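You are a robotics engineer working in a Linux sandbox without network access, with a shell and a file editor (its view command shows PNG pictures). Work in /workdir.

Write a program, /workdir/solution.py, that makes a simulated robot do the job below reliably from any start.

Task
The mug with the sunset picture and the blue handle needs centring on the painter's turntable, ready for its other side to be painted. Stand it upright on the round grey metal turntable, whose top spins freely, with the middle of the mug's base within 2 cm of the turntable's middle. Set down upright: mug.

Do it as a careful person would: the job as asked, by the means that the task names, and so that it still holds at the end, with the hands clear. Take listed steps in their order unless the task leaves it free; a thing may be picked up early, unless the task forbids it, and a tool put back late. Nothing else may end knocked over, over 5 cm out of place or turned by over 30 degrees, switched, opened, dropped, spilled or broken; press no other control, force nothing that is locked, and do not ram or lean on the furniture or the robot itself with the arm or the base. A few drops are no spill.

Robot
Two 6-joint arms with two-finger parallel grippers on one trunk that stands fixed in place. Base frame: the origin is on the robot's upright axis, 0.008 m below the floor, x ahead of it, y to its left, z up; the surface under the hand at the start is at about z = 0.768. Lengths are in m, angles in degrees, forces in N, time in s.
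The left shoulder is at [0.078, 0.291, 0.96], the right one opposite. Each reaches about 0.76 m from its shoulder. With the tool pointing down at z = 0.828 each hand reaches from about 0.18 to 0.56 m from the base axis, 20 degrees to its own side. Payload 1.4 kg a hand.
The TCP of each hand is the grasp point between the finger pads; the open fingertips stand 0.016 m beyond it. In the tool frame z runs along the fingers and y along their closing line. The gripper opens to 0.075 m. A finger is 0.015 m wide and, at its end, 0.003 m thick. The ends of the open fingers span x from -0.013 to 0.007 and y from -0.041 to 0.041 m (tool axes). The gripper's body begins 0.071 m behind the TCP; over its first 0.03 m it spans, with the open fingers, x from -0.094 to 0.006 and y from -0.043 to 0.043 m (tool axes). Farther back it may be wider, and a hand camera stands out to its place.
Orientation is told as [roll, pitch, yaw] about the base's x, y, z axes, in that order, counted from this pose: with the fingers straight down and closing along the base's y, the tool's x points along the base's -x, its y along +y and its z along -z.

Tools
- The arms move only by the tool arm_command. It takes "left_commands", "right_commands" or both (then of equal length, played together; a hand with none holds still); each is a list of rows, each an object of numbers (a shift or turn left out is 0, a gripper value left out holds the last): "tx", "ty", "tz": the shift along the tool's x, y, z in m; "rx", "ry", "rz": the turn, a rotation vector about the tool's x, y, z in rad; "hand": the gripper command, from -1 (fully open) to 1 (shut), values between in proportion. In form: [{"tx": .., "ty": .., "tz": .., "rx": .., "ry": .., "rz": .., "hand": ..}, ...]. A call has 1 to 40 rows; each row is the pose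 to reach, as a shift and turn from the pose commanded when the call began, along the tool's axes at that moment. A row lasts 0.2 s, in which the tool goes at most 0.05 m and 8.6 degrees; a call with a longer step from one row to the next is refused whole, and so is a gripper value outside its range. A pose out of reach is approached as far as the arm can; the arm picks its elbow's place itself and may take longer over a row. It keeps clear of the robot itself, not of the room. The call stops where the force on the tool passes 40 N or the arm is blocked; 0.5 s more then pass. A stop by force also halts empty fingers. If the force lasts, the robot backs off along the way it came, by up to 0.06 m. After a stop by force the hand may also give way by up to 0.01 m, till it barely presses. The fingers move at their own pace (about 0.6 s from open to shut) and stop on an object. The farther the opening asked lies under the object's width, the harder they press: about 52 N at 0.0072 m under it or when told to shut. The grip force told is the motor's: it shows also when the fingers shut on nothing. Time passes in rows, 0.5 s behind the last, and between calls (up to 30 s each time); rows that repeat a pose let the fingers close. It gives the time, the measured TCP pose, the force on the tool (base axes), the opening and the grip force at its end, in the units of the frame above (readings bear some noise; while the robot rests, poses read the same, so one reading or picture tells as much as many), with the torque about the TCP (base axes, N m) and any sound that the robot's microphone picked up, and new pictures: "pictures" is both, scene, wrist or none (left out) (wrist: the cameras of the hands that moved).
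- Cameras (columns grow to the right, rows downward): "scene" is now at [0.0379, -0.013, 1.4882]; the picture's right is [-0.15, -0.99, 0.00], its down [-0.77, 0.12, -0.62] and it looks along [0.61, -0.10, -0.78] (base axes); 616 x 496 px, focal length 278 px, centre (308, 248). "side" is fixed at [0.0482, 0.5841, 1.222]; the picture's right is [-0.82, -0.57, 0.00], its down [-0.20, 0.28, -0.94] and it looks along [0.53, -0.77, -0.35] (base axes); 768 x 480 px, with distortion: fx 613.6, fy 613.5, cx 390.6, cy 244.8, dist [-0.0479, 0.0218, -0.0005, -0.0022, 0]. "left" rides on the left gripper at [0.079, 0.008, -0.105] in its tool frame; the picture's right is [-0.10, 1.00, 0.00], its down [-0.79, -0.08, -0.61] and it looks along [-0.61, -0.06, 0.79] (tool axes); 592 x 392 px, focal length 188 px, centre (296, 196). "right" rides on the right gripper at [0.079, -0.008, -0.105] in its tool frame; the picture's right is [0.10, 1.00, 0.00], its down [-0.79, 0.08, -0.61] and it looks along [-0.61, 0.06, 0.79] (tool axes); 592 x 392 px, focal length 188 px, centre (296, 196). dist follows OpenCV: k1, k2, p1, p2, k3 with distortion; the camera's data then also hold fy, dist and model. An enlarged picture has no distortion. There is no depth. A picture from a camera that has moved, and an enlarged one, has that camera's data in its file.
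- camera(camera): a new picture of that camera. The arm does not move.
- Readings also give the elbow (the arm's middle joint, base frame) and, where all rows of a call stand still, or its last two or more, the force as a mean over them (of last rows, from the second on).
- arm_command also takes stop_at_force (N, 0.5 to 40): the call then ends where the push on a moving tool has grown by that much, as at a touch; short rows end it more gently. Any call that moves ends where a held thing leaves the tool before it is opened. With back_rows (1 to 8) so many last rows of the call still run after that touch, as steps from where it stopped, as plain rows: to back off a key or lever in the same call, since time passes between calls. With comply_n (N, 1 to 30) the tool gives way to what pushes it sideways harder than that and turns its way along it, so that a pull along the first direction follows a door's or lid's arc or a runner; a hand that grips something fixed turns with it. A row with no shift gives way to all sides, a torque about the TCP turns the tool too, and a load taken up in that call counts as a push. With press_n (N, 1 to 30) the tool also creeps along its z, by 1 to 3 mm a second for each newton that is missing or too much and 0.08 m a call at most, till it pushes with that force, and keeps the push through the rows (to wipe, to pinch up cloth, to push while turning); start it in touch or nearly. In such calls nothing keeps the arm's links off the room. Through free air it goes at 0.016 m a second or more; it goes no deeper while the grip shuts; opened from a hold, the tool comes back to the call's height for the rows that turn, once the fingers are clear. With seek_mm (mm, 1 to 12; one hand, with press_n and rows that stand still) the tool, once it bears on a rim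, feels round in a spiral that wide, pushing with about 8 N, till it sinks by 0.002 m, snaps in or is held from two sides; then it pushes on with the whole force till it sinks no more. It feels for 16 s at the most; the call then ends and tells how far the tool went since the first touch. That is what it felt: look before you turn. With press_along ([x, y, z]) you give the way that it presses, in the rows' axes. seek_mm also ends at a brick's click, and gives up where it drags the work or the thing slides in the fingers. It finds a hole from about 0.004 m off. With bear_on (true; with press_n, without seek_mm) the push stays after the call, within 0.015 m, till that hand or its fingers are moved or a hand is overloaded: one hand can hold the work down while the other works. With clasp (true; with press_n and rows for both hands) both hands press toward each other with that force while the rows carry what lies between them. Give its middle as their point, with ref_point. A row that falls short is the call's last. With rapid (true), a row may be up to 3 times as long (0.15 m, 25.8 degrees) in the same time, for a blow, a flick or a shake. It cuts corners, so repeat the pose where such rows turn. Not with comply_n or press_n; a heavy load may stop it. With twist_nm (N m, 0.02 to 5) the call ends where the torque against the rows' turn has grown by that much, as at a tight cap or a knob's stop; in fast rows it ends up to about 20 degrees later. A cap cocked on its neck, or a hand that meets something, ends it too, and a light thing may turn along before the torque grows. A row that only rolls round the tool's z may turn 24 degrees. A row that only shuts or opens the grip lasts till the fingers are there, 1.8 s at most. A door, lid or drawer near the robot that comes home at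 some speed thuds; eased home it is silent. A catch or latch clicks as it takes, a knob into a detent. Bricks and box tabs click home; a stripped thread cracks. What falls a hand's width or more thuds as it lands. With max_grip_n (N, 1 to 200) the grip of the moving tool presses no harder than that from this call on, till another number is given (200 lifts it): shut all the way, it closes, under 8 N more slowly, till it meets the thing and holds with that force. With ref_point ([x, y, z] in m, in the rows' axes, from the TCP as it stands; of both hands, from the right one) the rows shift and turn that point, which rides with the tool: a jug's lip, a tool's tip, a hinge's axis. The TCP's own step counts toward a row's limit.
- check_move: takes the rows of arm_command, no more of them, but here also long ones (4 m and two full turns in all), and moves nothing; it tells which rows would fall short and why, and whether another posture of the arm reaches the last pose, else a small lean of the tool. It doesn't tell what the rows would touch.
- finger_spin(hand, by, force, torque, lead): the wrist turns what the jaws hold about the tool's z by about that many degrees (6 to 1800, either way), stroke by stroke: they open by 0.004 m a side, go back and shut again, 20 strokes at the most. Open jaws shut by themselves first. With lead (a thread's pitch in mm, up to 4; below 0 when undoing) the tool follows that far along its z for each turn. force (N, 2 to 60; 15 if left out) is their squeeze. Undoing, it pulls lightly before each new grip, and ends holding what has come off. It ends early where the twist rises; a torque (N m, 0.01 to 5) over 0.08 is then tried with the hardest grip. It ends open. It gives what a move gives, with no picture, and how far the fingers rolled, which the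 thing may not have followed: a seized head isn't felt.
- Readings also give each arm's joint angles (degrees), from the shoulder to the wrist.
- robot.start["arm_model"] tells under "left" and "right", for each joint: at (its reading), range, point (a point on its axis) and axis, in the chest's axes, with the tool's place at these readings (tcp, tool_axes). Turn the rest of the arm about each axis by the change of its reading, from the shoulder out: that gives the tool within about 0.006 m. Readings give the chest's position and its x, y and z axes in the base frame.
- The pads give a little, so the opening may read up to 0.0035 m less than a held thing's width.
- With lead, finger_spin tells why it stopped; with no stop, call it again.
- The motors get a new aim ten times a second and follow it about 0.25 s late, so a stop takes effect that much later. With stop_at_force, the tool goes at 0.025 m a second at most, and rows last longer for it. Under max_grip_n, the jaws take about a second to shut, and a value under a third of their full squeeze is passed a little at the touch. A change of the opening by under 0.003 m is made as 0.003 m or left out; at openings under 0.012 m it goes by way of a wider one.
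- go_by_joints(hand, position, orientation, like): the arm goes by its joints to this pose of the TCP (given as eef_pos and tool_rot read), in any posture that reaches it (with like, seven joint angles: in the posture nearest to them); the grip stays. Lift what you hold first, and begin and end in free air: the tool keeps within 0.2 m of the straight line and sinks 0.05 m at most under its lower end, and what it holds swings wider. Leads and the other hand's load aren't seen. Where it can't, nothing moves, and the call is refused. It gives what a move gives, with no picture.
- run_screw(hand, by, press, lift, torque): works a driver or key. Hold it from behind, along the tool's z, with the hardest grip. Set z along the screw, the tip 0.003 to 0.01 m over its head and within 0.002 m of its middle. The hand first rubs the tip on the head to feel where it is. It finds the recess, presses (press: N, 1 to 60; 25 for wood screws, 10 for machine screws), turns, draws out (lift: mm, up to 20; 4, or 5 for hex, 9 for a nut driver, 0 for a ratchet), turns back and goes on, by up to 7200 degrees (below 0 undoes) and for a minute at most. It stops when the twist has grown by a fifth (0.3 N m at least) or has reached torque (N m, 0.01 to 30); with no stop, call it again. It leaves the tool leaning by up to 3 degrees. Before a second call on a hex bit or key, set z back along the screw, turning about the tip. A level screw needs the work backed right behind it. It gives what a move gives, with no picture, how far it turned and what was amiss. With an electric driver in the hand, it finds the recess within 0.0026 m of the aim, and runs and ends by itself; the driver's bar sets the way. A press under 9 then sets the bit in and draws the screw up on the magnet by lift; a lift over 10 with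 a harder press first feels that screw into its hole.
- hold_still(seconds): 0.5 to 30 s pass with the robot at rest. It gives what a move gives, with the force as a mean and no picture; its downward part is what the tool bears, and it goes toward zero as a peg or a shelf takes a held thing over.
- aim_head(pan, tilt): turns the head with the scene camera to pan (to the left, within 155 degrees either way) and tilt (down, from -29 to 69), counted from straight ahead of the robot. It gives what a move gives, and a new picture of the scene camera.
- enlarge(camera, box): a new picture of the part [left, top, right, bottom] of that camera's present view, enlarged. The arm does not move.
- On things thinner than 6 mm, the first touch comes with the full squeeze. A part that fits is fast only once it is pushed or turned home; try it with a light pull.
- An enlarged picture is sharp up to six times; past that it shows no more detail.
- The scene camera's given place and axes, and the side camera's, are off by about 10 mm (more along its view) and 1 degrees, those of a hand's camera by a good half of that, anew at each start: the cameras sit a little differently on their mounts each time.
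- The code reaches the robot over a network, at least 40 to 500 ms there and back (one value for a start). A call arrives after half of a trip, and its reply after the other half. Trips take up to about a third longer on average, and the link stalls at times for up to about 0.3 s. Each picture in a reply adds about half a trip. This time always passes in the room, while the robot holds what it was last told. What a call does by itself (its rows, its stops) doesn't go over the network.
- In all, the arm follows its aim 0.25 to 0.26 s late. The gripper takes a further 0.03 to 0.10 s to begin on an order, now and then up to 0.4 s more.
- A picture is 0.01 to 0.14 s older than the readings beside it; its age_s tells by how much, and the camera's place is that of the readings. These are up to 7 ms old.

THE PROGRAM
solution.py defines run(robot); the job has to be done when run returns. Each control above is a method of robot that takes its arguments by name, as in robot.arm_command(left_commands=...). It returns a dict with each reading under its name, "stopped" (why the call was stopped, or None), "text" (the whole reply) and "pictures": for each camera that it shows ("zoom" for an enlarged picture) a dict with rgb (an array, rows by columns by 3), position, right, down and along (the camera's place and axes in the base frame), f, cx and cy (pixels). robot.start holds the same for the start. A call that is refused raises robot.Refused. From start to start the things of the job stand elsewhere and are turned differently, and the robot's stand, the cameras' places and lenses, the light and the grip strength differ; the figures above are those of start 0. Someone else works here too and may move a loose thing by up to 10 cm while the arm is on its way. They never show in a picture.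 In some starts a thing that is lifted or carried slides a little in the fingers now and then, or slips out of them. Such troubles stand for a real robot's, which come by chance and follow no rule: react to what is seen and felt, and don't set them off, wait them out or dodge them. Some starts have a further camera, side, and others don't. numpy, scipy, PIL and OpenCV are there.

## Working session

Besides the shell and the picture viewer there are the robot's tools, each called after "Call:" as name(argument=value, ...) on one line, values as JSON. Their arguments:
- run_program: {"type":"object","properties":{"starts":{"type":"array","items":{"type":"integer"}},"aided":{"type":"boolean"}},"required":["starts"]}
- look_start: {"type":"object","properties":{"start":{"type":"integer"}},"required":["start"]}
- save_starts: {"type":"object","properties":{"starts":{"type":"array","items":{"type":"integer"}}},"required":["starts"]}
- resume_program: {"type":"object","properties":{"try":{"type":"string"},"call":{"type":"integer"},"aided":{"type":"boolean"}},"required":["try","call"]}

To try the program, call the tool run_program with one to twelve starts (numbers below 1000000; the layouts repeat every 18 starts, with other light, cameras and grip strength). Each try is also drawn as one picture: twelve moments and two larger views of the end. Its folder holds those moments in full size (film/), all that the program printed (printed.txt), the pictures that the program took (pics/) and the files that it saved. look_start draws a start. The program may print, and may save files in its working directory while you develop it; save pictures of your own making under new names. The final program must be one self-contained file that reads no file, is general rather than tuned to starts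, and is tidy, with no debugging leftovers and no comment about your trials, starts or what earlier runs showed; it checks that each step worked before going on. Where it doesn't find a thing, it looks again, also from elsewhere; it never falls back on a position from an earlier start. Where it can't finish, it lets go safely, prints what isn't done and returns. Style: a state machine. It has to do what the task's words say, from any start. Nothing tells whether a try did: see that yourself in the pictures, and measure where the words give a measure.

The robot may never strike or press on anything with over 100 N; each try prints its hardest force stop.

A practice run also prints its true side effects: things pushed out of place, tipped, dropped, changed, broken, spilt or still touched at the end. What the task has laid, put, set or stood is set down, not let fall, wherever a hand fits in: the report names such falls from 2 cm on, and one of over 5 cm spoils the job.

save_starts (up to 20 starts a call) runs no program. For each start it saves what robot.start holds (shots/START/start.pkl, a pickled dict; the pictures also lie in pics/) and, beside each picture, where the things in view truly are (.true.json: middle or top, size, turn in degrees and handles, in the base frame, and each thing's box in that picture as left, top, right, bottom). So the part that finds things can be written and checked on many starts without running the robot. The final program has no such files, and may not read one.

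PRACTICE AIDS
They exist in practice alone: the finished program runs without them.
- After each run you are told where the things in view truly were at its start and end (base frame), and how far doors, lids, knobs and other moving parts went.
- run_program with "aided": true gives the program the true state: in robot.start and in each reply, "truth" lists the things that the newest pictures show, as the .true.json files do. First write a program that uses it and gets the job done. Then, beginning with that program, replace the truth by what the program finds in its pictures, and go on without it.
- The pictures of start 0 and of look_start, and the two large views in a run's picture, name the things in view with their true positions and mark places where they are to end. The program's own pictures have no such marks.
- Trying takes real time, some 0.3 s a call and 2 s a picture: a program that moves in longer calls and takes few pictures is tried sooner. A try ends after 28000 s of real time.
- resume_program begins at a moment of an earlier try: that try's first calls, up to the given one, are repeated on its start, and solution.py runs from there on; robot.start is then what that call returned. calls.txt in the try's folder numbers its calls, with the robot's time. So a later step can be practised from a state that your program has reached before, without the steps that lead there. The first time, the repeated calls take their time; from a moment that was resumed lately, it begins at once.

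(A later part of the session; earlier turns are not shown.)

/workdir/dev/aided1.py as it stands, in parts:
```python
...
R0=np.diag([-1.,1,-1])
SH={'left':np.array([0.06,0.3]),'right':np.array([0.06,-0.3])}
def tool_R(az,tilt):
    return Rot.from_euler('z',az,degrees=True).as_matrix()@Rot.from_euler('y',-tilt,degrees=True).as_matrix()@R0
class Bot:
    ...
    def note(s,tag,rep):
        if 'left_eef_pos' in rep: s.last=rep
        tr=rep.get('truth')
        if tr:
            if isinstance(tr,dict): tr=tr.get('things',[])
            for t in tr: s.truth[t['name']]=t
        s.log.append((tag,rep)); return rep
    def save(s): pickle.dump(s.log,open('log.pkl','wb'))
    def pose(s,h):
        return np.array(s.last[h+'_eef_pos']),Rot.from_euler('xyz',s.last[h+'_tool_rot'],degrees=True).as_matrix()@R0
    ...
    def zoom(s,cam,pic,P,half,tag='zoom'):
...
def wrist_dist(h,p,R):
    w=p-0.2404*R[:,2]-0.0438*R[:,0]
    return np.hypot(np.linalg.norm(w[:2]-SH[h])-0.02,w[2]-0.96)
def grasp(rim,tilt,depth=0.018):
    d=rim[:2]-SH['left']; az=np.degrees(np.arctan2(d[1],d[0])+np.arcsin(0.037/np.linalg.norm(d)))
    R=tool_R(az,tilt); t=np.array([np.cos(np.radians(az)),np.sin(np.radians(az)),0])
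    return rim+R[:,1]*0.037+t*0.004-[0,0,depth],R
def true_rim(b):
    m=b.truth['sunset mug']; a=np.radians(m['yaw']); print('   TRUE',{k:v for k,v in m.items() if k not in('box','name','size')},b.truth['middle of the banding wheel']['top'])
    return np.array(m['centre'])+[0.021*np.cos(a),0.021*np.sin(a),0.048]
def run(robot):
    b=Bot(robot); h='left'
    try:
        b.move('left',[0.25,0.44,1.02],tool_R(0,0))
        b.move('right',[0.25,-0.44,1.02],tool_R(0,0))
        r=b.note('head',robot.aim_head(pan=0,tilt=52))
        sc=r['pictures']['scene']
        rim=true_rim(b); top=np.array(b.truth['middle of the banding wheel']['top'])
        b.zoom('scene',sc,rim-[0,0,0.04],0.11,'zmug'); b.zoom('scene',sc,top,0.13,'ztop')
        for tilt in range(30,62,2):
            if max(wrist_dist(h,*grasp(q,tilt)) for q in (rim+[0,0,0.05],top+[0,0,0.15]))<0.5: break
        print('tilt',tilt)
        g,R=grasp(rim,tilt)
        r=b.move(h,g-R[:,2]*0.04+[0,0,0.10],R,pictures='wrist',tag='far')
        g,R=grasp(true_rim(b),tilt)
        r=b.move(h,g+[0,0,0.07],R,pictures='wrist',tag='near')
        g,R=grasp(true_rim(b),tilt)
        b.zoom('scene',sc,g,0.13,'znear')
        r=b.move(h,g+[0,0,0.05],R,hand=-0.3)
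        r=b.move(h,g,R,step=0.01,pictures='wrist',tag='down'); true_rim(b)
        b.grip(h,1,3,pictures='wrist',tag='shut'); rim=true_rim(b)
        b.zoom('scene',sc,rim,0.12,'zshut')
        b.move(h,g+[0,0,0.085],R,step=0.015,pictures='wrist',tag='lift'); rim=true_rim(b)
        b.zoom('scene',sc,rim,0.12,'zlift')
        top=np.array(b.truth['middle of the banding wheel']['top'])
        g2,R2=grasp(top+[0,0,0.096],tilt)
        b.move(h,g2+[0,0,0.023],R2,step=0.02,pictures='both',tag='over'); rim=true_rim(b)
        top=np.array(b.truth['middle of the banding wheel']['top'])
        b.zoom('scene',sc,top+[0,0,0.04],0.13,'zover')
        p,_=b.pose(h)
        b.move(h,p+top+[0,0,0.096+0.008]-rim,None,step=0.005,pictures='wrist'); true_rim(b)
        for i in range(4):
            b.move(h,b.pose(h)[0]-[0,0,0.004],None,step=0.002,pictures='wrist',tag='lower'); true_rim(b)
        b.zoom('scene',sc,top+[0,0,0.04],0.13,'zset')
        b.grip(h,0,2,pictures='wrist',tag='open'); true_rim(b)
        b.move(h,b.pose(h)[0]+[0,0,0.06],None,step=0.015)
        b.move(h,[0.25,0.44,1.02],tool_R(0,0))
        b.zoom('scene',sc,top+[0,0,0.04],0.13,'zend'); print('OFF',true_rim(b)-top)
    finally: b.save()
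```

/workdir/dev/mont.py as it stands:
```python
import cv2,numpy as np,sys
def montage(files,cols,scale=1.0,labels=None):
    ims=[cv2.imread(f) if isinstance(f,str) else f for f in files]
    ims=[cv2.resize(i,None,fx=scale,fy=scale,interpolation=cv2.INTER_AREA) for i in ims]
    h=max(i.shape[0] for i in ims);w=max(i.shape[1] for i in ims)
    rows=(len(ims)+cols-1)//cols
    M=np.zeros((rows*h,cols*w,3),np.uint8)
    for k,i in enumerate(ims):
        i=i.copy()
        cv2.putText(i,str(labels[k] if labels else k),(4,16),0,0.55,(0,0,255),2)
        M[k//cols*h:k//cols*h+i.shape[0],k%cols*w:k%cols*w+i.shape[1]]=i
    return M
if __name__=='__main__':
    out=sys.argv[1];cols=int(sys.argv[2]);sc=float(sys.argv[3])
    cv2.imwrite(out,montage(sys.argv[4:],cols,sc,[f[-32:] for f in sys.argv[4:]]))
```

Call:
resume_program(try="runs/003_start14", call=11, aided=true)

```text
start 14: the program ran to its end; ended at 45 s after 22 calls; force stops 0; side effects: mug is still touched; picture: runs/004_start14/film.png
truly, at the start (base frame, m): sunset mug middle [0.521, -0.2, 0.8], turned -89.0 degrees; middle of the banding wheel top [0.57, 0.1, 0.814], turned -89.0 degrees; wheel head middle [0.57, 0.1, 0.808], turned to -0.0 degrees (shut 0.0, open 360.0); banding wheel middle [0.57, 0.1, 0.772], turned -89.0 degrees; black paint marker middle [0.583, -0.3, 0.759], turned -89.0 degrees
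truly, at the end (base frame, m): sunset mug middle [0.502, -0.184, 0.801], turned -86.0 degrees; middle of the banding wheel top [0.57, 0.1, 0.814], turned -89.0 degrees; black paint marker middle [0.583, -0.3, 0.759], turned -89.0 degrees; wheel head middle [0.57, 0.1, 0.808], turned to -0.0 degrees (shut 0.0, open 360.0); banding wheel middle [0.57, 0.1, 0.772], turned -89.0 degrees; cap of the black marker middle [0.709, -0.452, 0.759], turned -63.0 degrees; cap of the grey marker middle [0.866, -0.353, 0.763], turned -49.0 degrees; test tile middle [0.678, -0.539, 0.755], turned -81.0 degrees; grey paint marker middle [0.907, -0.317, 0.763], turned -49.0 degrees; white paint marker middle [0.909, -0.338, 0.763], turned 131.0 degrees; cap of the peach marker middle [0.889, -0.379, 0.763], turned -49.0 degrees; marker tray middle [0.911, -0.331, 0.759], turned -139.0 degrees; red paint marker middle [0.808, -0.492, 0.759], turned 15.0 degrees; peach paint marker middle [0.93, -0.343, 0.763], turned -49.0 degrees; cap of the white marker middle [0.95, -0.302, 0.763], turned 131.0 degrees; cap of the orange marker middle [0.874, -0.456, 0.759], turned 175.0 degrees
truly, parts that move: wheel head turns from 0 (shut) to 360 (open) degrees: -0 at the start, -0 to -0 on the way, -0 at the end
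[1.4, -55.0, -46.6] [69.4, 0.0, 42.5, 13.1] [-7.5, 8.3, -4.1] [0.748, 0.854] 4 None
up2 23.3 [0.5429, -0.1889, 0.8597] [1.3, -53.7, -46.5] [69.8, 0.0, 37.2, 19.4] [-8.3, 8.4, -4.3] [0.766, 0.868] 3 None
up2 24.3 [0.5451, -0.1923, 0.8886] [1.4, -54.6, -46.6] [70.4, 0.0, 29.9, 25.0] [6.6, -6.7, -2.2] [0.793, 0.898] 4 None
still 25.2 [0.5456, -0.1916, 0.8883] [1.4, -54.6, -46.5] [70.4, 0.0, 30.0, 25.0] [1.1, -1.6, -3.3] [0.793, 0.898] 4 None
still 26.1 [0.5456, -0.1916, 0.8883] [1.4, -54.6, -46.5] [70.4, 0.0, 30.0, 25.0] [1.2, -0.5, -2.4] [0.793, 0.898] 4 None
dn2 27.2 [0.5413, -0.188, 0.8593] [1.3, -53.2, -46.5] [69.6, 0.0, 37.3, 20.0] [7.5, -7.7, -2.9] [0.766, 0.867] 2 None
dn2 28.3 [0.5408, -0.1882, 0.8452] [1.4, -53.7, -46.6] [69.3, 0.0, 41.4, 15.5] [10.1, -9.2, -4.0] [0.751, 0.853] 3 None
dn2 29.3 [0.5465, -0.1932, 0.8443] [1.4, -56.8, -46.6] [69.2, 0.0, 44.0, 10.0] [5.8, -6.9, -0.2] [0.747, 0.857] 6 None
dn2 30.4 [0.5498, -0.1969, 0.8443] [1.4, -59.0, -46.6] [69.2, 0.0, 45.6, 6.2] [2.3, -3.2, 2.6] [0.744, 0.86] 8 None
dn.7 31.5 [0.551, -0.1982, 0.8442] [1.4, -59.9, -46.7] [69.1, 0.0, 46.3, 4.7] [3.7, -4.7, 3.3] [0.743, 0.861] 9 None
dn.7 32.6 [0.5514, -0.2, 0.8441] [1.2, -60.6, -46.5] [69.2, 0.0, 46.8, 3.4] [-0.1, 0.3, 3.0] [0.743, 0.862] 10 None
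dn.7 33.6 [0.553, -0.2014, 0.8441] [1.1, -61.5, -46.5] [69.3, 0.0, 47.2, 2.0] [-0.8, 0.6, 4.7] [0.742, 0.864] 11 None
dn.7 34.7 [0.5548, -0.2028, 0.8444] [0.9, -62.5, -46.2] [69.4, 0.0, 47.7, 0.3] [1.7, -2.3, 5.6] [0.741, 0.865] 12 None
dn.7 35.8 [0.5558, -0.205, 0.8441] [0.7, -63.7, -46.0] [69.6, 0.0, 48.5, -1.8] [-0.2, 0.9, 6.2] [0.739, 0.866] 13 None
dn.7 36.9 [0.557, -0.2068, 0.8441] [0.5, -64.5, -45.9] [69.9, 0.0, 48.5, -2.9] [-1.1, 2.2, 6.3] [0.739, 0.867] 14 None
still 38.5 [0.5571, -0.2067, 0.844] [0.5, -64.5, -45.9] [69.9, 0.0, 48.5, -2.9] [-4.0, 4.5, 7.4] [0.739, 0.867] 14 None
up10 41.8 [0.5403, -0.1874, 0.8493] [0.7, -52.9, -45.9] [69.8, 0.0, 38.8, 18.5] [-2.4, 1.9, -5.4] [0.755, 0.859] 3 None
still 42.7 [0.5403, -0.1874, 0.8493] [0.7, -52.9, -45.9] [69.8, 0.0, 38.8, 18.5] [-1.6, 2.3, -5.3] [0.755, 0.859] 3 None
dn stop 43.9 [0.536, -0.182, 0.8413] [1.0, -50.7, -46.2] [69.9, 0.0, 39.1, 20.3] [-5.2, 4.2, -0.9] [0.75, 0.852] 2 stopped in row 2 (left hand): the force on the tool changed by as much as was asked; the commanded pose now lies on the row's line, as far along as the tool got
still 44.8 [0.536, -0.182, 0.8413] [1.0, -50.7, -46.2] [69.9, 0.0, 39.1, 20.3] [-3.8, 4.3, -1.8] [0.75, 0.852] 2 None
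```

```bash
cd /workdir && head -9 $(ls -d runs/* | tail -1)/printed.txt
```

```text
begin t 18.9 [0.5539, -0.2028, 0.841] [1.3, -61.8, -46.7] F [3.4, -3.8, 4.2] T [0.3, 0.31, -0.08] o 0.0109 55.8 q [45.6, 70.0, 0.0, 46.8, 1.4, 90.4, -0.5] None
up2 20.1 [0.5533, -0.2029, 0.8426] [1.3, -61.7, -46.7] [69.8, 0.0, 46.7, 1.8] [9.5, -8.0, -2.1] [0.748, 0.855] 5 None
up2 21.1 [0.5492, -0.1963, 0.842] [1.3, -58.4, -46.5] [69.5, 0.0, 45.0, 7.1] [-4.2, 4.3, -2.8] [0.749, 0.853] 3 None
up2 22.2 [0.5433, -0.1906, 0.844] [1.4, -55.0, -46.6] [69.4, 0.0, 42.5, 13.1] [-7.5, 8.3, -4.1] [0.748, 0.854] 4 None
up2 23.3 [0.5429, -0.1889, 0.8597] [1.3, -53.7, -46.5] [69.8, 0.0, 37.2, 19.4] [-8.3, 8.4, -4.3] [0.766, 0.868] 3 None
up2 24.3 [0.5451, -0.1923, 0.8886] [1.4, -54.6, -46.6] [70.4, 0.0, 29.9, 25.0] [6.6, -6.7, -2.2] [0.793, 0.898] 4 None
still 25.2 [0.5456, -0.1916, 0.8883] [1.4, -54.6, -46.5] [70.4, 0.0, 30.0, 25.0] [1.1, -1.6, -3.3] [0.793, 0.898] 4 None
still 26.1 [0.5456, -0.1916, 0.8883] [1.4, -54.6, -46.5] [70.4, 0.0, 30.0, 25.0] [1.2, -0.5, -2.4] [0.793, 0.898] 4 None
dn2 27.2 [0.5413, -0.188, 0.8593] [1.3, -53.2, -46.5] [69.6, 0.0, 37.3, 20.0] [7.5, -7.7, -2.9] [0.766, 0.867] 2 None
```

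```bash
cd /workdir && python3 - <<'E'
s=open('/workdir/dev/aided1.py').read()
s=s[:s.index('def run(')]+'''
def run(robot):
    b=Bot(robot); h='left'
    cmd={k:list(b.pose(k)) for k in SH}
    for k in cmd: cmd[k][1]=R0
    def go(h,p,R=None,tag='',step=0.03,hand=None,hold=0,**kw):
        p0,Rc=cmd[h]; R=Rc if R is None else R; p=np.array(p,float)
        d=Rc.T@(p-p0); rv=Rot.from_matrix(Rc.T@R).as_rotvec()
        n=int(max(1,np.ceil(np.linalg.norm(d)/step),np.ceil(np.degrees(np.linalg.norm(rv))/6)))
        rows=[dict(zip(('tx','ty','tz','rx','ry','rz'),map(float,np.r_[d,rv]*min(i,n)/n)),**({} if hand is None else {'hand':hand})) for i in range(1,n+1+hold)]
        t0=b.last['t']; b.note(tag,robot.arm_command(**{h+'_commands':rows},**kw)); cmd[h]=[p,R]
        l=b.last; m=b.truth.get('sunset mug',{}); pm,Rm=b.pose(h)
        az=np.arctan2(-R[0,1],R[1,1]); A=Rot.from_euler('z',az).as_matrix()
        print(tag,'xt %.1f'%(l['t']-t0-0.2*len(rows)),'e',np.round(A.T@(pm-p)*1000).astype(int),np.round(A.T@Rot.from_matrix(Rm@R.T).as_rotvec(degrees=True),1),'z',pm[2],'Fz',l[h+'_contact_force'][2],'o',l[h+'_opening'],m['centre'],m['yaw'],m['tilt'],l['stopped'] or '')
    go('left',[0.25,0.44,1.02],tool_R(0,0),'park')
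    go('right',[0.25,-0.44,1.02],tool_R(0,0),'park')
    r=b.note('head',robot.aim_head(pan=0,tilt=52)); sc=r['pictures']['scene']
    rim=true_rim(b); top=np.array(b.truth['middle of the banding wheel']['top'])
    b.zoom('scene',sc,rim-[0,0,0.04],0.11,'zmug'); b.zoom('scene',sc,top,0.13,'ztop')
    for tilt in range(30,62,2):
        if max(wrist_dist(h,*grasp(q,tilt)) for q in (rim+[0,0,0.05],top+[0,0,0.15]))<0.5: break
    print('tilt',tilt)
    g,R=grasp(rim,tilt); Z=np.array([0,0,1.])
    go(h,g-R[:,2]*0.04+0.1*Z,R,'far',pictures='wrist')
    go(h,g+0.07*Z,R,'near',pictures='wrist')
    go(h,g+0.045*Z,R,'near',pictures='wrist')
    go(h,g,R,'down',0.01,hand=-0.3,pictures='wrist')
    b.zoom('scene',sc,rim,0.12,'zdown')
    go(h,g,R,'shut',hand=1)
    if b.last['left_opening']<0.002: return b.save()
    for z in (0.02,0.04,0.08,0.14): go(h,g+z*Z,R,'lift',0.015)
    b.zoom('scene',sc,rim+0.07*Z,0.12,'zlift')
    g2,R2=grasp(top+[0,0,0.096],tilt)
    go(h,g2+0.075*Z,R2,'over',0.02)
    b.zoom('scene',sc,top+[0,0,0.06],0.13,'zover')
    for z in (0.05,0.04,0.03,0.02,0.01,0,-0.01,-0.02): go(h,g2+z*Z,R2,'lower',0.005)
    b.zoom('scene',sc,top+[0,0,0.04],0.13,'zset')
    go(h,cmd[h][0],R2,'open',hand=0)
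    go(h,g2+0.07*Z,R2,'up',0.015)
    go(h,[0.25,0.44,1.02],tool_R(0,0),'park')
    b.zoom('scene',sc,top+[0,0,0.04],0.13,'zend'); print('OFF',true_rim(b)-top)
    b.save()
'''
open('/workdir/solution.py','w').write(s.replace("print('   TRUE'","0 and print('   TRUE'"))
open('/workdir/dev/aided2.py','w').write(s.replace("print('   TRUE'","0 and print('   TRUE'"))
E
```

```text
(no output)
```

Call:
run_program(starts=[1,5,11], aided=true)

```text
start 1: the program ran to its end; ended at 43 s after 31 calls; force stops 0; side effects: none; picture: runs/005_start1/film.png
truly, at the start (base frame, m): sunset mug middle [0.398, -0.07, 0.801], turned -88.0 degrees; middle of the banding wheel top [0.593, 0.087, 0.815], turned -88.0 degrees; wheel head middle [0.593, 0.087, 0.809], turned to -0.0 degrees (shut 0.0, open 360.0); banding wheel middle [0.593, 0.087, 0.773], turned -88.0 degrees
truly, at the end (base frame, m): sunset mug middle [0.593, 0.1, 0.863], turned -7.0 degrees; middle of the banding wheel top [0.593, 0.087, 0.815], turned -140.0 degrees
truly, parts that move: wheel head turns from 0 (shut) to 360 (open) degrees: -0 at the start, -113 to -0 on the way, -52 at the end
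park xt 0.6 e [-2  1 -5] [-0.1 -0.2 -0.1] z 1.0154 Fz -3.7 o 0.0749 [0.398, -0.07, 0.801] -88.0 0 
park xt 0.7 e [ 0  0 -4] [-0.3  0.5 -0.2] z 1.016 Fz -2.2 o 0.0749 [0.398, -0.07, 0.801] -88.0 0 
tilt 36
far xt 1.3 e [-3  1  5] [-0.6 -0.5  0.1] z 0.968 Fz -3.1 o 0.0749 [0.398, -0.07, 0.801] -88.0 0 
near xt 0.8 e [ 2  1 10] [-0.7 -1.4 -0. ] z 0.9113 Fz 2.1 o 0.0749 [0.398, -0.07, 0.801] -88.0 0 
near xt 0.8 e [ 3  0 10] [-0.6 -1.3 -0.1] z 0.886 Fz 1.0 o 0.0749 [0.398, -0.07, 0.801] -88.0 0 
down xt 0.7 e [ 4 -1 11] [-0.5 -1.2 -0.1] z 0.8416 Fz 1.5 o 0.049 [0.398, -0.07, 0.801] -88.0 0 
shut xt 1.3 e [ 4 -3 11] [-0.6 -1.3 -0.3] z 0.8422 Fz 4.9 o 0.007 [0.402, -0.067, 0.803] -84.0 5 
lift xt 0.7 e [ 2 -1 -8] [-0.5 -0.5 -0.2] z 0.843 Fz -4.1 o 0.007 [0.401, -0.065, 0.803] -83.0 4 
lift xt 0.7 e [-15   0 -27] [-0.1  3.8  0. ] z 0.8441 Fz -6.7 o 0.007 [0.387, -0.05, 0.806] -83.0 6 
lift xt 0.7 e [-11   0 -24] [0.1 3.4 0.1] z 0.8871 Fz -6.8 o 0.007 [0.391, -0.053, 0.848] -83.0 6 
lift xt 0.7 e [ -8   0 -24] [0.2 3.3 0.1] z 0.9473 Fz -6.1 o 0.007 [0.393, -0.054, 0.909] -83.0 5 
over xt 0.9 e [ -7   0 -12] [ 0.2  2.1 -0.6] z 0.9563 Fz -7.3 o 0.007 [0.572, 0.108, 0.918] -57.0 5 
lower xt 1.0 e [ -8  -1 -27] [ 0.2  3.9 -0.5] z 0.9162 Fz -0.6 o 0.007 [0.572, 0.109, 0.877] -57.0 6 
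lower xt 0.7 e [ -7  -1 -24] [ 0.2  3.7 -0.5] z 0.9085 Fz -1.9 o 0.007 [0.573, 0.109, 0.869] -57.0 6 
lower xt 0.6 e [ -6  -1 -18] [ 0.   2.7 -0.5] z 0.9054 Fz -2.2 o 0.007 [0.574, 0.108, 0.866] -57.0 5 
lower xt 0.7 e [-2 -2 -8] [-0.4  0.9 -0.7] z 0.9049 Fz 1.3 o 0.007 [0.579, 0.104, 0.865] -57.0 5 
lower xt 0.7 e [ 6 -3  1] [-0.6 -1.3 -0.8] z 0.9044 Fz 3.0 o 0.007 [0.588, 0.1, 0.865] -57.0 5 
lower xt 0.7 e [ 9 -3 12] [-0.6 -2.8 -0.8] z 0.9045 Fz 5.1 o 0.007 [0.592, 0.099, 0.865] -57.0 5 
lower xt 0.7 e [14 -3 22] [-0.5 -4.5 -0.6] z 0.9046 Fz 3.8 o 0.007 [0.598, 0.098, 0.865] -57.0 6 
lower xt 0.7 e [21 -3 33] [-0.5 -6.6 -0.5] z 0.9056 Fz 5.0 o 0.0067 [0.606, 0.096, 0.865] -57.0 8 
open xt 1.2 e [14 -3 24] [-0.7 -4.7 -0.2] z 0.8967 Fz 2.2 o 0.0378 [0.6, 0.101, 0.863] -15.0 0 
up xt 0.7 e [ 1 -2  8] [-0.6 -1.3 -0.1] z 0.9709 Fz -4.2 o 0.0378 [0.593, 0.1, 0.863] -7.0 0 
park xt 0.7 e [ 3  1 -6] [-1.  -0.4 -0.1] z 1.0141 Fz 2.4 o 0.0378 [0.593, 0.1, 0.863] -7.0 0 
OFF [0.02084347 0.01044074 0.096     ]

start 5: the program ran to its end; ended at 54 s after 31 calls; force stops 0; side effects: none; picture: runs/005_start5/film.png
truly, at the start (base frame, m): sunset mug middle [0.497, -0.153, 0.804], turned -94.0 degrees; middle of the banding wheel top [0.628, 0.09, 0.818], turned -94.0 degrees; wheel head middle [0.628, 0.09, 0.811], turned to -0.0 degrees (shut 0.0, open 360.0); banding wheel middle [0.628, 0.09, 0.776], turned -94.0 degrees
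truly, at the end (base frame, m): sunset mug middle [0.617, 0.178, 0.866], turned -45.0 degrees; middle of the banding wheel top [0.628, 0.09, 0.818], turned -93.0 degrees
truly, parts that move: wheel head turns from 0 (shut) to 360 (open) degrees: -0 at the start, -42.3 to 1.2 on the way, 1.2 at the end; nib of the black marker slides from 0 (shut) to 3 (open) mm: -0 at the start, -0 to -0 on the way, -0 at the end
park xt 0.8 e [-1  0 -1] [ 0.5  0.2 -0. ] z 1.019 Fz -4.2 o 0.0751 [0.497, -0.153, 0.804] -94.0 0 
park xt 0.9 e [ 0 -1 -3] [-0.4  0.3  0. ] z 1.0174 Fz -0.7 o 0.0751 [0.497, -0.153, 0.804] -94.0 0 
tilt 46
far xt 2.4 e [-1  0  6] [-0.4 -0.7 -0. ] z 0.9679 Fz -4.6 o 0.0751 [0.497, -0.153, 0.804] -94.0 0 
near xt 1.2 e [-1 -1  6] [-0.5 -0.3 -0.1] z 0.9103 Fz -2.7 o 0.0751 [0.546, -0.111, 0.804] -97.0 0 
near xt 1.2 e [ 1 -1  8] [-0.5 -0.6  0. ] z 0.887 Fz 2.5 o 0.0751 [0.548, -0.11, 0.804] -97.0 0 
down xt 1.1 e [ 1 -2 10] [-0.4 -0.9 -0. ] z 0.8441 Fz 2.5 o 0.049 [0.548, -0.11, 0.804] -97.0 0 
shut xt 2.2 e [ 3 -3 11] [-0.3 -1.2 -0.3] z 0.8454 Fz 3.1 o 0.0083 [0.547, -0.099, 0.805] -85.0 2 
lift xt 1.0 e [-4 -3 -9] [-0.3  0.8 -0.4] z 0.8451 Fz -2.4 o 0.0083 [0.541, -0.094, 0.804] -85.0 0 
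lift xt 1.0 e [-14  -3 -25] [-0.4  4.  -0.3] z 0.8487 Fz -4.3 o 0.0083 [0.532, -0.085, 0.808] -85.0 3 
lift xt 0.9 e [ -9  -1 -16] [-0.4  2.9 -0.2] z 0.8983 Fz -2.4 o 0.0083 [0.537, -0.09, 0.858] -85.0 2 
lift xt 0.8 e [-12  -2 -43] [-0.4  3.3 -0.3] z 0.9312 Fz -2.2 o 0.0083 [0.534, -0.088, 0.89] -85.0 2 
over xt 1.6 e [-13  -2 -48] [-0.5  3.8 -0.1] z 0.9226 Fz -5.3 o 0.0083 [0.623, 0.182, 0.886] -57.0 2 
lower xt 1.5 e [-12  -2 -41] [-0.5  3.4 -0.1] z 0.9053 Fz -1.4 o 0.0083 [0.624, 0.182, 0.868] -57.0 2 
lower xt 1.0 e [ -6  -2 -32] [-0.6  1.7 -0.3] z 0.9035 Fz 0.5 o 0.0083 [0.63, 0.179, 0.866] -57.0 1 
lower xt 0.9 e [ -1  -1 -22] [-0.1 -0.2 -0.2] z 0.9039 Fz 1.2 o 0.0083 [0.638, 0.179, 0.866] -57.0 2 
lower xt 1.0 e [  6   2 -12] [ 0.4 -2.4  0.1] z 0.9043 Fz 3.3 o 0.0083 [0.647, 0.18, 0.867] -57.0 4 
lower xt 0.9 e [13  2 -1] [ 0.7 -4.6  0.1] z 0.9051 Fz 4.3 o 0.0083 [0.655, 0.18, 0.868] -57.0 6 
lower xt 1.0 e [18  3 10] [ 0.9 -6.4  0.1] z 0.9055 Fz 5.3 o 0.0083 [0.661, 0.179, 0.868] -57.0 8 
lower xt 0.9 e [21  3 20] [ 0.9 -7.6  0.1] z 0.9057 Fz 5.8 o 0.0083 [0.665, 0.178, 0.869] -57.0 10 
lower xt 0.9 e [25  3 30] [ 0.9 -9.   0.1] z 0.9058 Fz 6.2 o 0.0083 [0.669, 0.176, 0.869] -58.0 11 
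open xt 1.8 e [14  1  7] [ 0.7 -5.4 -0.5] z 0.8831 Fz 4.8 o 0.0371 [0.637, 0.179, 0.866] -57.0 0 
up xt 1.1 e [ -2   0 -38] [ 0.3  0.6 -0.4] z 0.9275 Fz -3.4 o 0.0373 [0.617, 0.178, 0.866] -45.0 0 
park xt 1.0 e [  2   2 -30] [-0.7 -0.5  0.1] z 0.9899 Fz 2.1 o 0.0373 [0.617, 0.178, 0.866] -45.0 0 
OFF [0.00384924 0.07315076 0.096     ]

start 11: the program ran to its end; ended at 37 s after 31 calls; force stops 0; side effects: none; picture: runs/005_start11/film.png
truly, at the start (base frame, m): sunset mug middle [0.541, -0.06, 0.811], turned -83.0 degrees; middle of the banding wheel top [0.532, 0.16, 0.825], turned -83.0 degrees; wheel head middle [0.532, 0.16, 0.819], turned to -0.0 degrees (shut 0.0, open 360.0); banding wheel middle [0.532, 0.16, 0.783], turned -83.0 degrees
truly, at the end (base frame, m): sunset mug middle [0.517, 0.228, 0.873], turned 20.0 degrees; middle of the banding wheel top [0.532, 0.16, 0.825], turned 29.0 degrees; wheel head middle [0.532, 0.16, 0.819], turned to 112.4 degrees (shut 0.0, open 360.0); banding wheel middle [0.532, 0.16, 0.783], turned -83.0 degrees
truly, parts that move: wheel head turns from 0 (shut) to 360 (open) degrees: -0 at the start, -0 to 118.7 on the way, 112.4 at the end; nib of the black marker slides from 0 (shut) to 3 (open) mm: -0 at the start, -0 to -0 on the way, -0 at the end
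park xt 0.6 e [ 0 -1 -1] [0.5 0.  0. ] z 1.0189 Fz -2.2 o 0.0749 [0.541, -0.06, 0.811] -83.0 0 
park xt 0.5 e [ 2 -2  0] [-0.9 -0.4 -0.2] z 1.0204 Fz 2.7 o 0.0749 [0.541, -0.06, 0.811] -83.0 0 
tilt 40
far xt 0.8 e [0 0 7] [-0.5 -0.8  0.2] z 0.979 Fz -4.2 o 0.0749 [0.541, -0.06, 0.811] -83.0 0 
near xt 0.7 e [-3  1  3] [-0.5  0.3  0.2] z 0.914 Fz -2.4 o 0.0749 [0.591, -0.031, 0.811] -81.0 0 
near xt 0.6 e [-1 -1 -2] [-0.5  0.6  0.1] z 0.8841 Fz 1.6 o 0.0749 [0.617, -0.016, 0.811] -81.0 0 
down xt 0.6 e [12  2 20] [ 0.4 -3.6  0.2] z 0.8613 Fz 2.4 o 0.0488 [0.617, -0.016, 0.811] -80.0 0 
shut xt 1.1 e [14  5 22] [ 1.  -4.   0.4] z 0.8629 Fz 1.6 o 0.0056 [0.595, -0.007, 0.812] -46.0 3 
lift xt 0.6 e [3 2 2] [ 0.3 -0.9  0.2] z 0.8626 Fz -1.8 o 0.0056 [0.582, -0.002, 0.812] -46.0 1 
lift xt 0.5 e [-11   1 -13] [-0.1  3.1  0.1] z 0.8678 Fz -3.9 o 0.0056 [0.566, 0.006, 0.818] -46.0 5 
lift xt 0.6 e [ -9   1 -14] [-0.2  3.   0.1] z 0.9073 Fz -5.7 o 0.0056 [0.568, 0.004, 0.857] -46.0 5 
lift xt 0.2 e [-10   1 -51] [-0.3  3.4  0.1] z 0.9296 Fz -2.7 o 0.0056 [0.565, 0.006, 0.878] -46.0 5 
over xt 0.6 e [-10  -4 -51] [-0.7  3.5 -0.3] z 0.9271 Fz -0.8 o 0.0056 [0.519, 0.239, 0.878] -24.0 5 
lower xt 0.7 e [  5  -6 -29] [-1.1 -1.4 -0.7] z 0.9238 Fz 2.8 o 0.0056 [0.538, 0.231, 0.874] -24.0 1 
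lower xt 0.5 e [ 12  -5 -19] [-0.7 -3.5 -0.6] z 0.924 Fz 3.3 o 0.0056 [0.547, 0.231, 0.874] -24.0 3 
lower xt 0.6 e [17 -4 -9] [-0.5 -5.3 -0.5] z 0.9242 Fz 6.4 o 0.0056 [0.554, 0.23, 0.874] -24.0 4 
lower xt 0.6 e [23 -4  2] [-0.5 -7.4 -0.5] z 0.9247 Fz 6.7 o 0.0056 [0.561, 0.229, 0.874] -24.0 7 
lower xt 0.5 e [27 -5 12] [-0.6 -9.3 -0.7] z 0.925 Fz 8.1 o 0.0056 [0.568, 0.226, 0.875] -24.0 8 
lower xt 0.6 e [33 -7 22] [ -0.9 -11.   -0.9] z 0.9253 Fz 8.8 o 0.0056 [0.574, 0.223, 0.875] -25.0 10 
lower xt 0.6 e [ 39 -10  32] [ -1.3 -12.7  -1.5] z 0.9253 Fz 10.5 o 0.0056 [0.581, 0.218, 0.875] -25.0 12 
lower xt 0.5 e [ 44 -14  43] [ -1.7 -14.6  -2.2] z 0.9255 Fz 12.3 o 0.0056 [0.588, 0.211, 0.875] -26.0 14 
open xt 0.9 e [19 -7 -4] [-0.7 -5.8 -1.2] z 0.879 Fz 5.2 o 0.0373 [0.571, 0.217, 0.875] -52.0 37 
up xt 0.6 e [ -5  -1 -44] [-0.1  1.9 -0.3] z 0.9286 Fz -2.9 o 0.0376 [0.51, 0.226, 0.873] 26.0 0 
park xt 0.5 e [ -1  -1 -39] [-0.9  0.1  0.1] z 0.9814 Fz -1.4 o 0.0376 [0.517, 0.228, 0.873] 20.0 0 
OFF [0.00473355 0.07518242 0.096     ]
```

```bash
cd /workdir && cat > dev/geo.py <<'E'
import pickle,numpy as np,cv2,sys
sys.path.insert(0,'dev')
from base import *
from mont import montage
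np.set_printoptions(precision=4,suppress=True,linewidth=150)
def cam(p): return np.array(p['position']),np.array([p['right'],p['down'],p['along']])
out=[];mounts=[]
for s in range(20):
    d=pickle.load(open(f'shots/{s}/start.pkl','rb'))
    for h in('left','right'):
        p=d['pictures'][h]; C,A=cam(p); P=np.array(d[h+'_eef_pos']); R=Rot.from_euler('xyz',d[h+'_tool_rot'],degrees=True).as_matrix()@R0
        Ct=R.T@(C-P); At=A@R; mounts.append(np.r_[Ct,At[2]]*[1,np.sign(Ct[1]),1,1,1,1])
        g=cv2.GaussianBlur(p['rgb'].astype(np.float32).max(2),(0,0),0.7)
        rays=[]
        for sg in(-1,1):
            q=At@(np.array([0.004,sg*0.039,0.016])-Ct); uv=q[:2]/q[2]*p['f']+[p['cx'],p['cy']]
            x0,y0=int(uv[0])-25,int(uv[1])-25
            w=cv2.resize(g[y0:y0+60,x0:x0+50],None,fx=4,fy=4,interpolation=cv2.INTER_LINEAR)
            lo=np.percentile(w[-40:],10); hi=np.percentile(w[:120],30)
            n,lab,st,_=cv2.connectedComponentsWithStats((w<(lo+hi)/2).astype(np.uint8))
            k=1+np.argmax(st[1:,4]); ys,xs=np.nonzero(lab==k); m=ys<=ys.min()+6
            t=np.array([xs[m].mean()+.5,ys.min()])/4+[x0,y0]
            rays.append(At.T@np.r_[(t-[p['cx'],p['cy']])/p['f'],1])
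        l=np.linalg.lstsq(np.c_[-rays[0],rays[1]],[0,0.078,0],rcond=None)
        mid=Ct+(l[0][0]*rays[0]+l[0][1]*rays[1])/2
        out.append(np.r_[mid,np.sqrt(l[1])])
out=np.array(out); print((out*1000).round(0).astype(int).T); print(np.median(out,0),out.std(0)); mounts=np.array(mounts); print(mounts.min(0),mounts.max(0))
ims=[]
for run in('003_start4','005_start1','005_start5','005_start11'):
    L=pickle.load(open(f'runs/{run}/log.pkl','rb'))
    for tag,r in L:
        if tag in('head','zmug','ztop','far'): ims.append(list(r['pictures'].values())[0]['rgb'][...,::-1])
cv2.imwrite('dev/m1.png',montage(ims,4,0.7))
E
python3 dev/geo.py
```

```text
[[11 11  4  1  2  0 19  8 12 -1  7  3 12  9  6  7  9  6  6 13  9  5 17 14  9  0 -2  7  4  4  3  5  8 -1 12  7 19  0  9 10]
 [ 0  1  3  0 -1 -5  1 -5  2  1 -2 -3 -2 -4  6 -2 -8 -3  6  4 -4 -3  5  4  0 -5  0  5 -2 -2  4  1  3 -1  1  2  1 -4  0  0]
 [16  7 18 23 20 23  2  8  4 17 15  8 16 11 23  9  3 10 15  2  8  7 17  3  1 14 19 12 19 13 12 11 25 16  9 15  6 11 10  4]
 [ 1  0  0  0  1  1  1  0  0  0  0  1  0  0  1  1  1  0  1  0  0  1  0  0  0  1  1  1  1  1  0  1  0  0  0  0  0  0  0  0]]
[ 0.0072 -0.0002  0.0115  0.0004] [0.0053 0.0032 0.0064 0.0003]
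[ 0.0791  0.0083 -0.1054 -0.6108 -0.0622  0.7896] [ 0.0825  0.0095 -0.1021 -0.6074  0.0619  0.7923]
```

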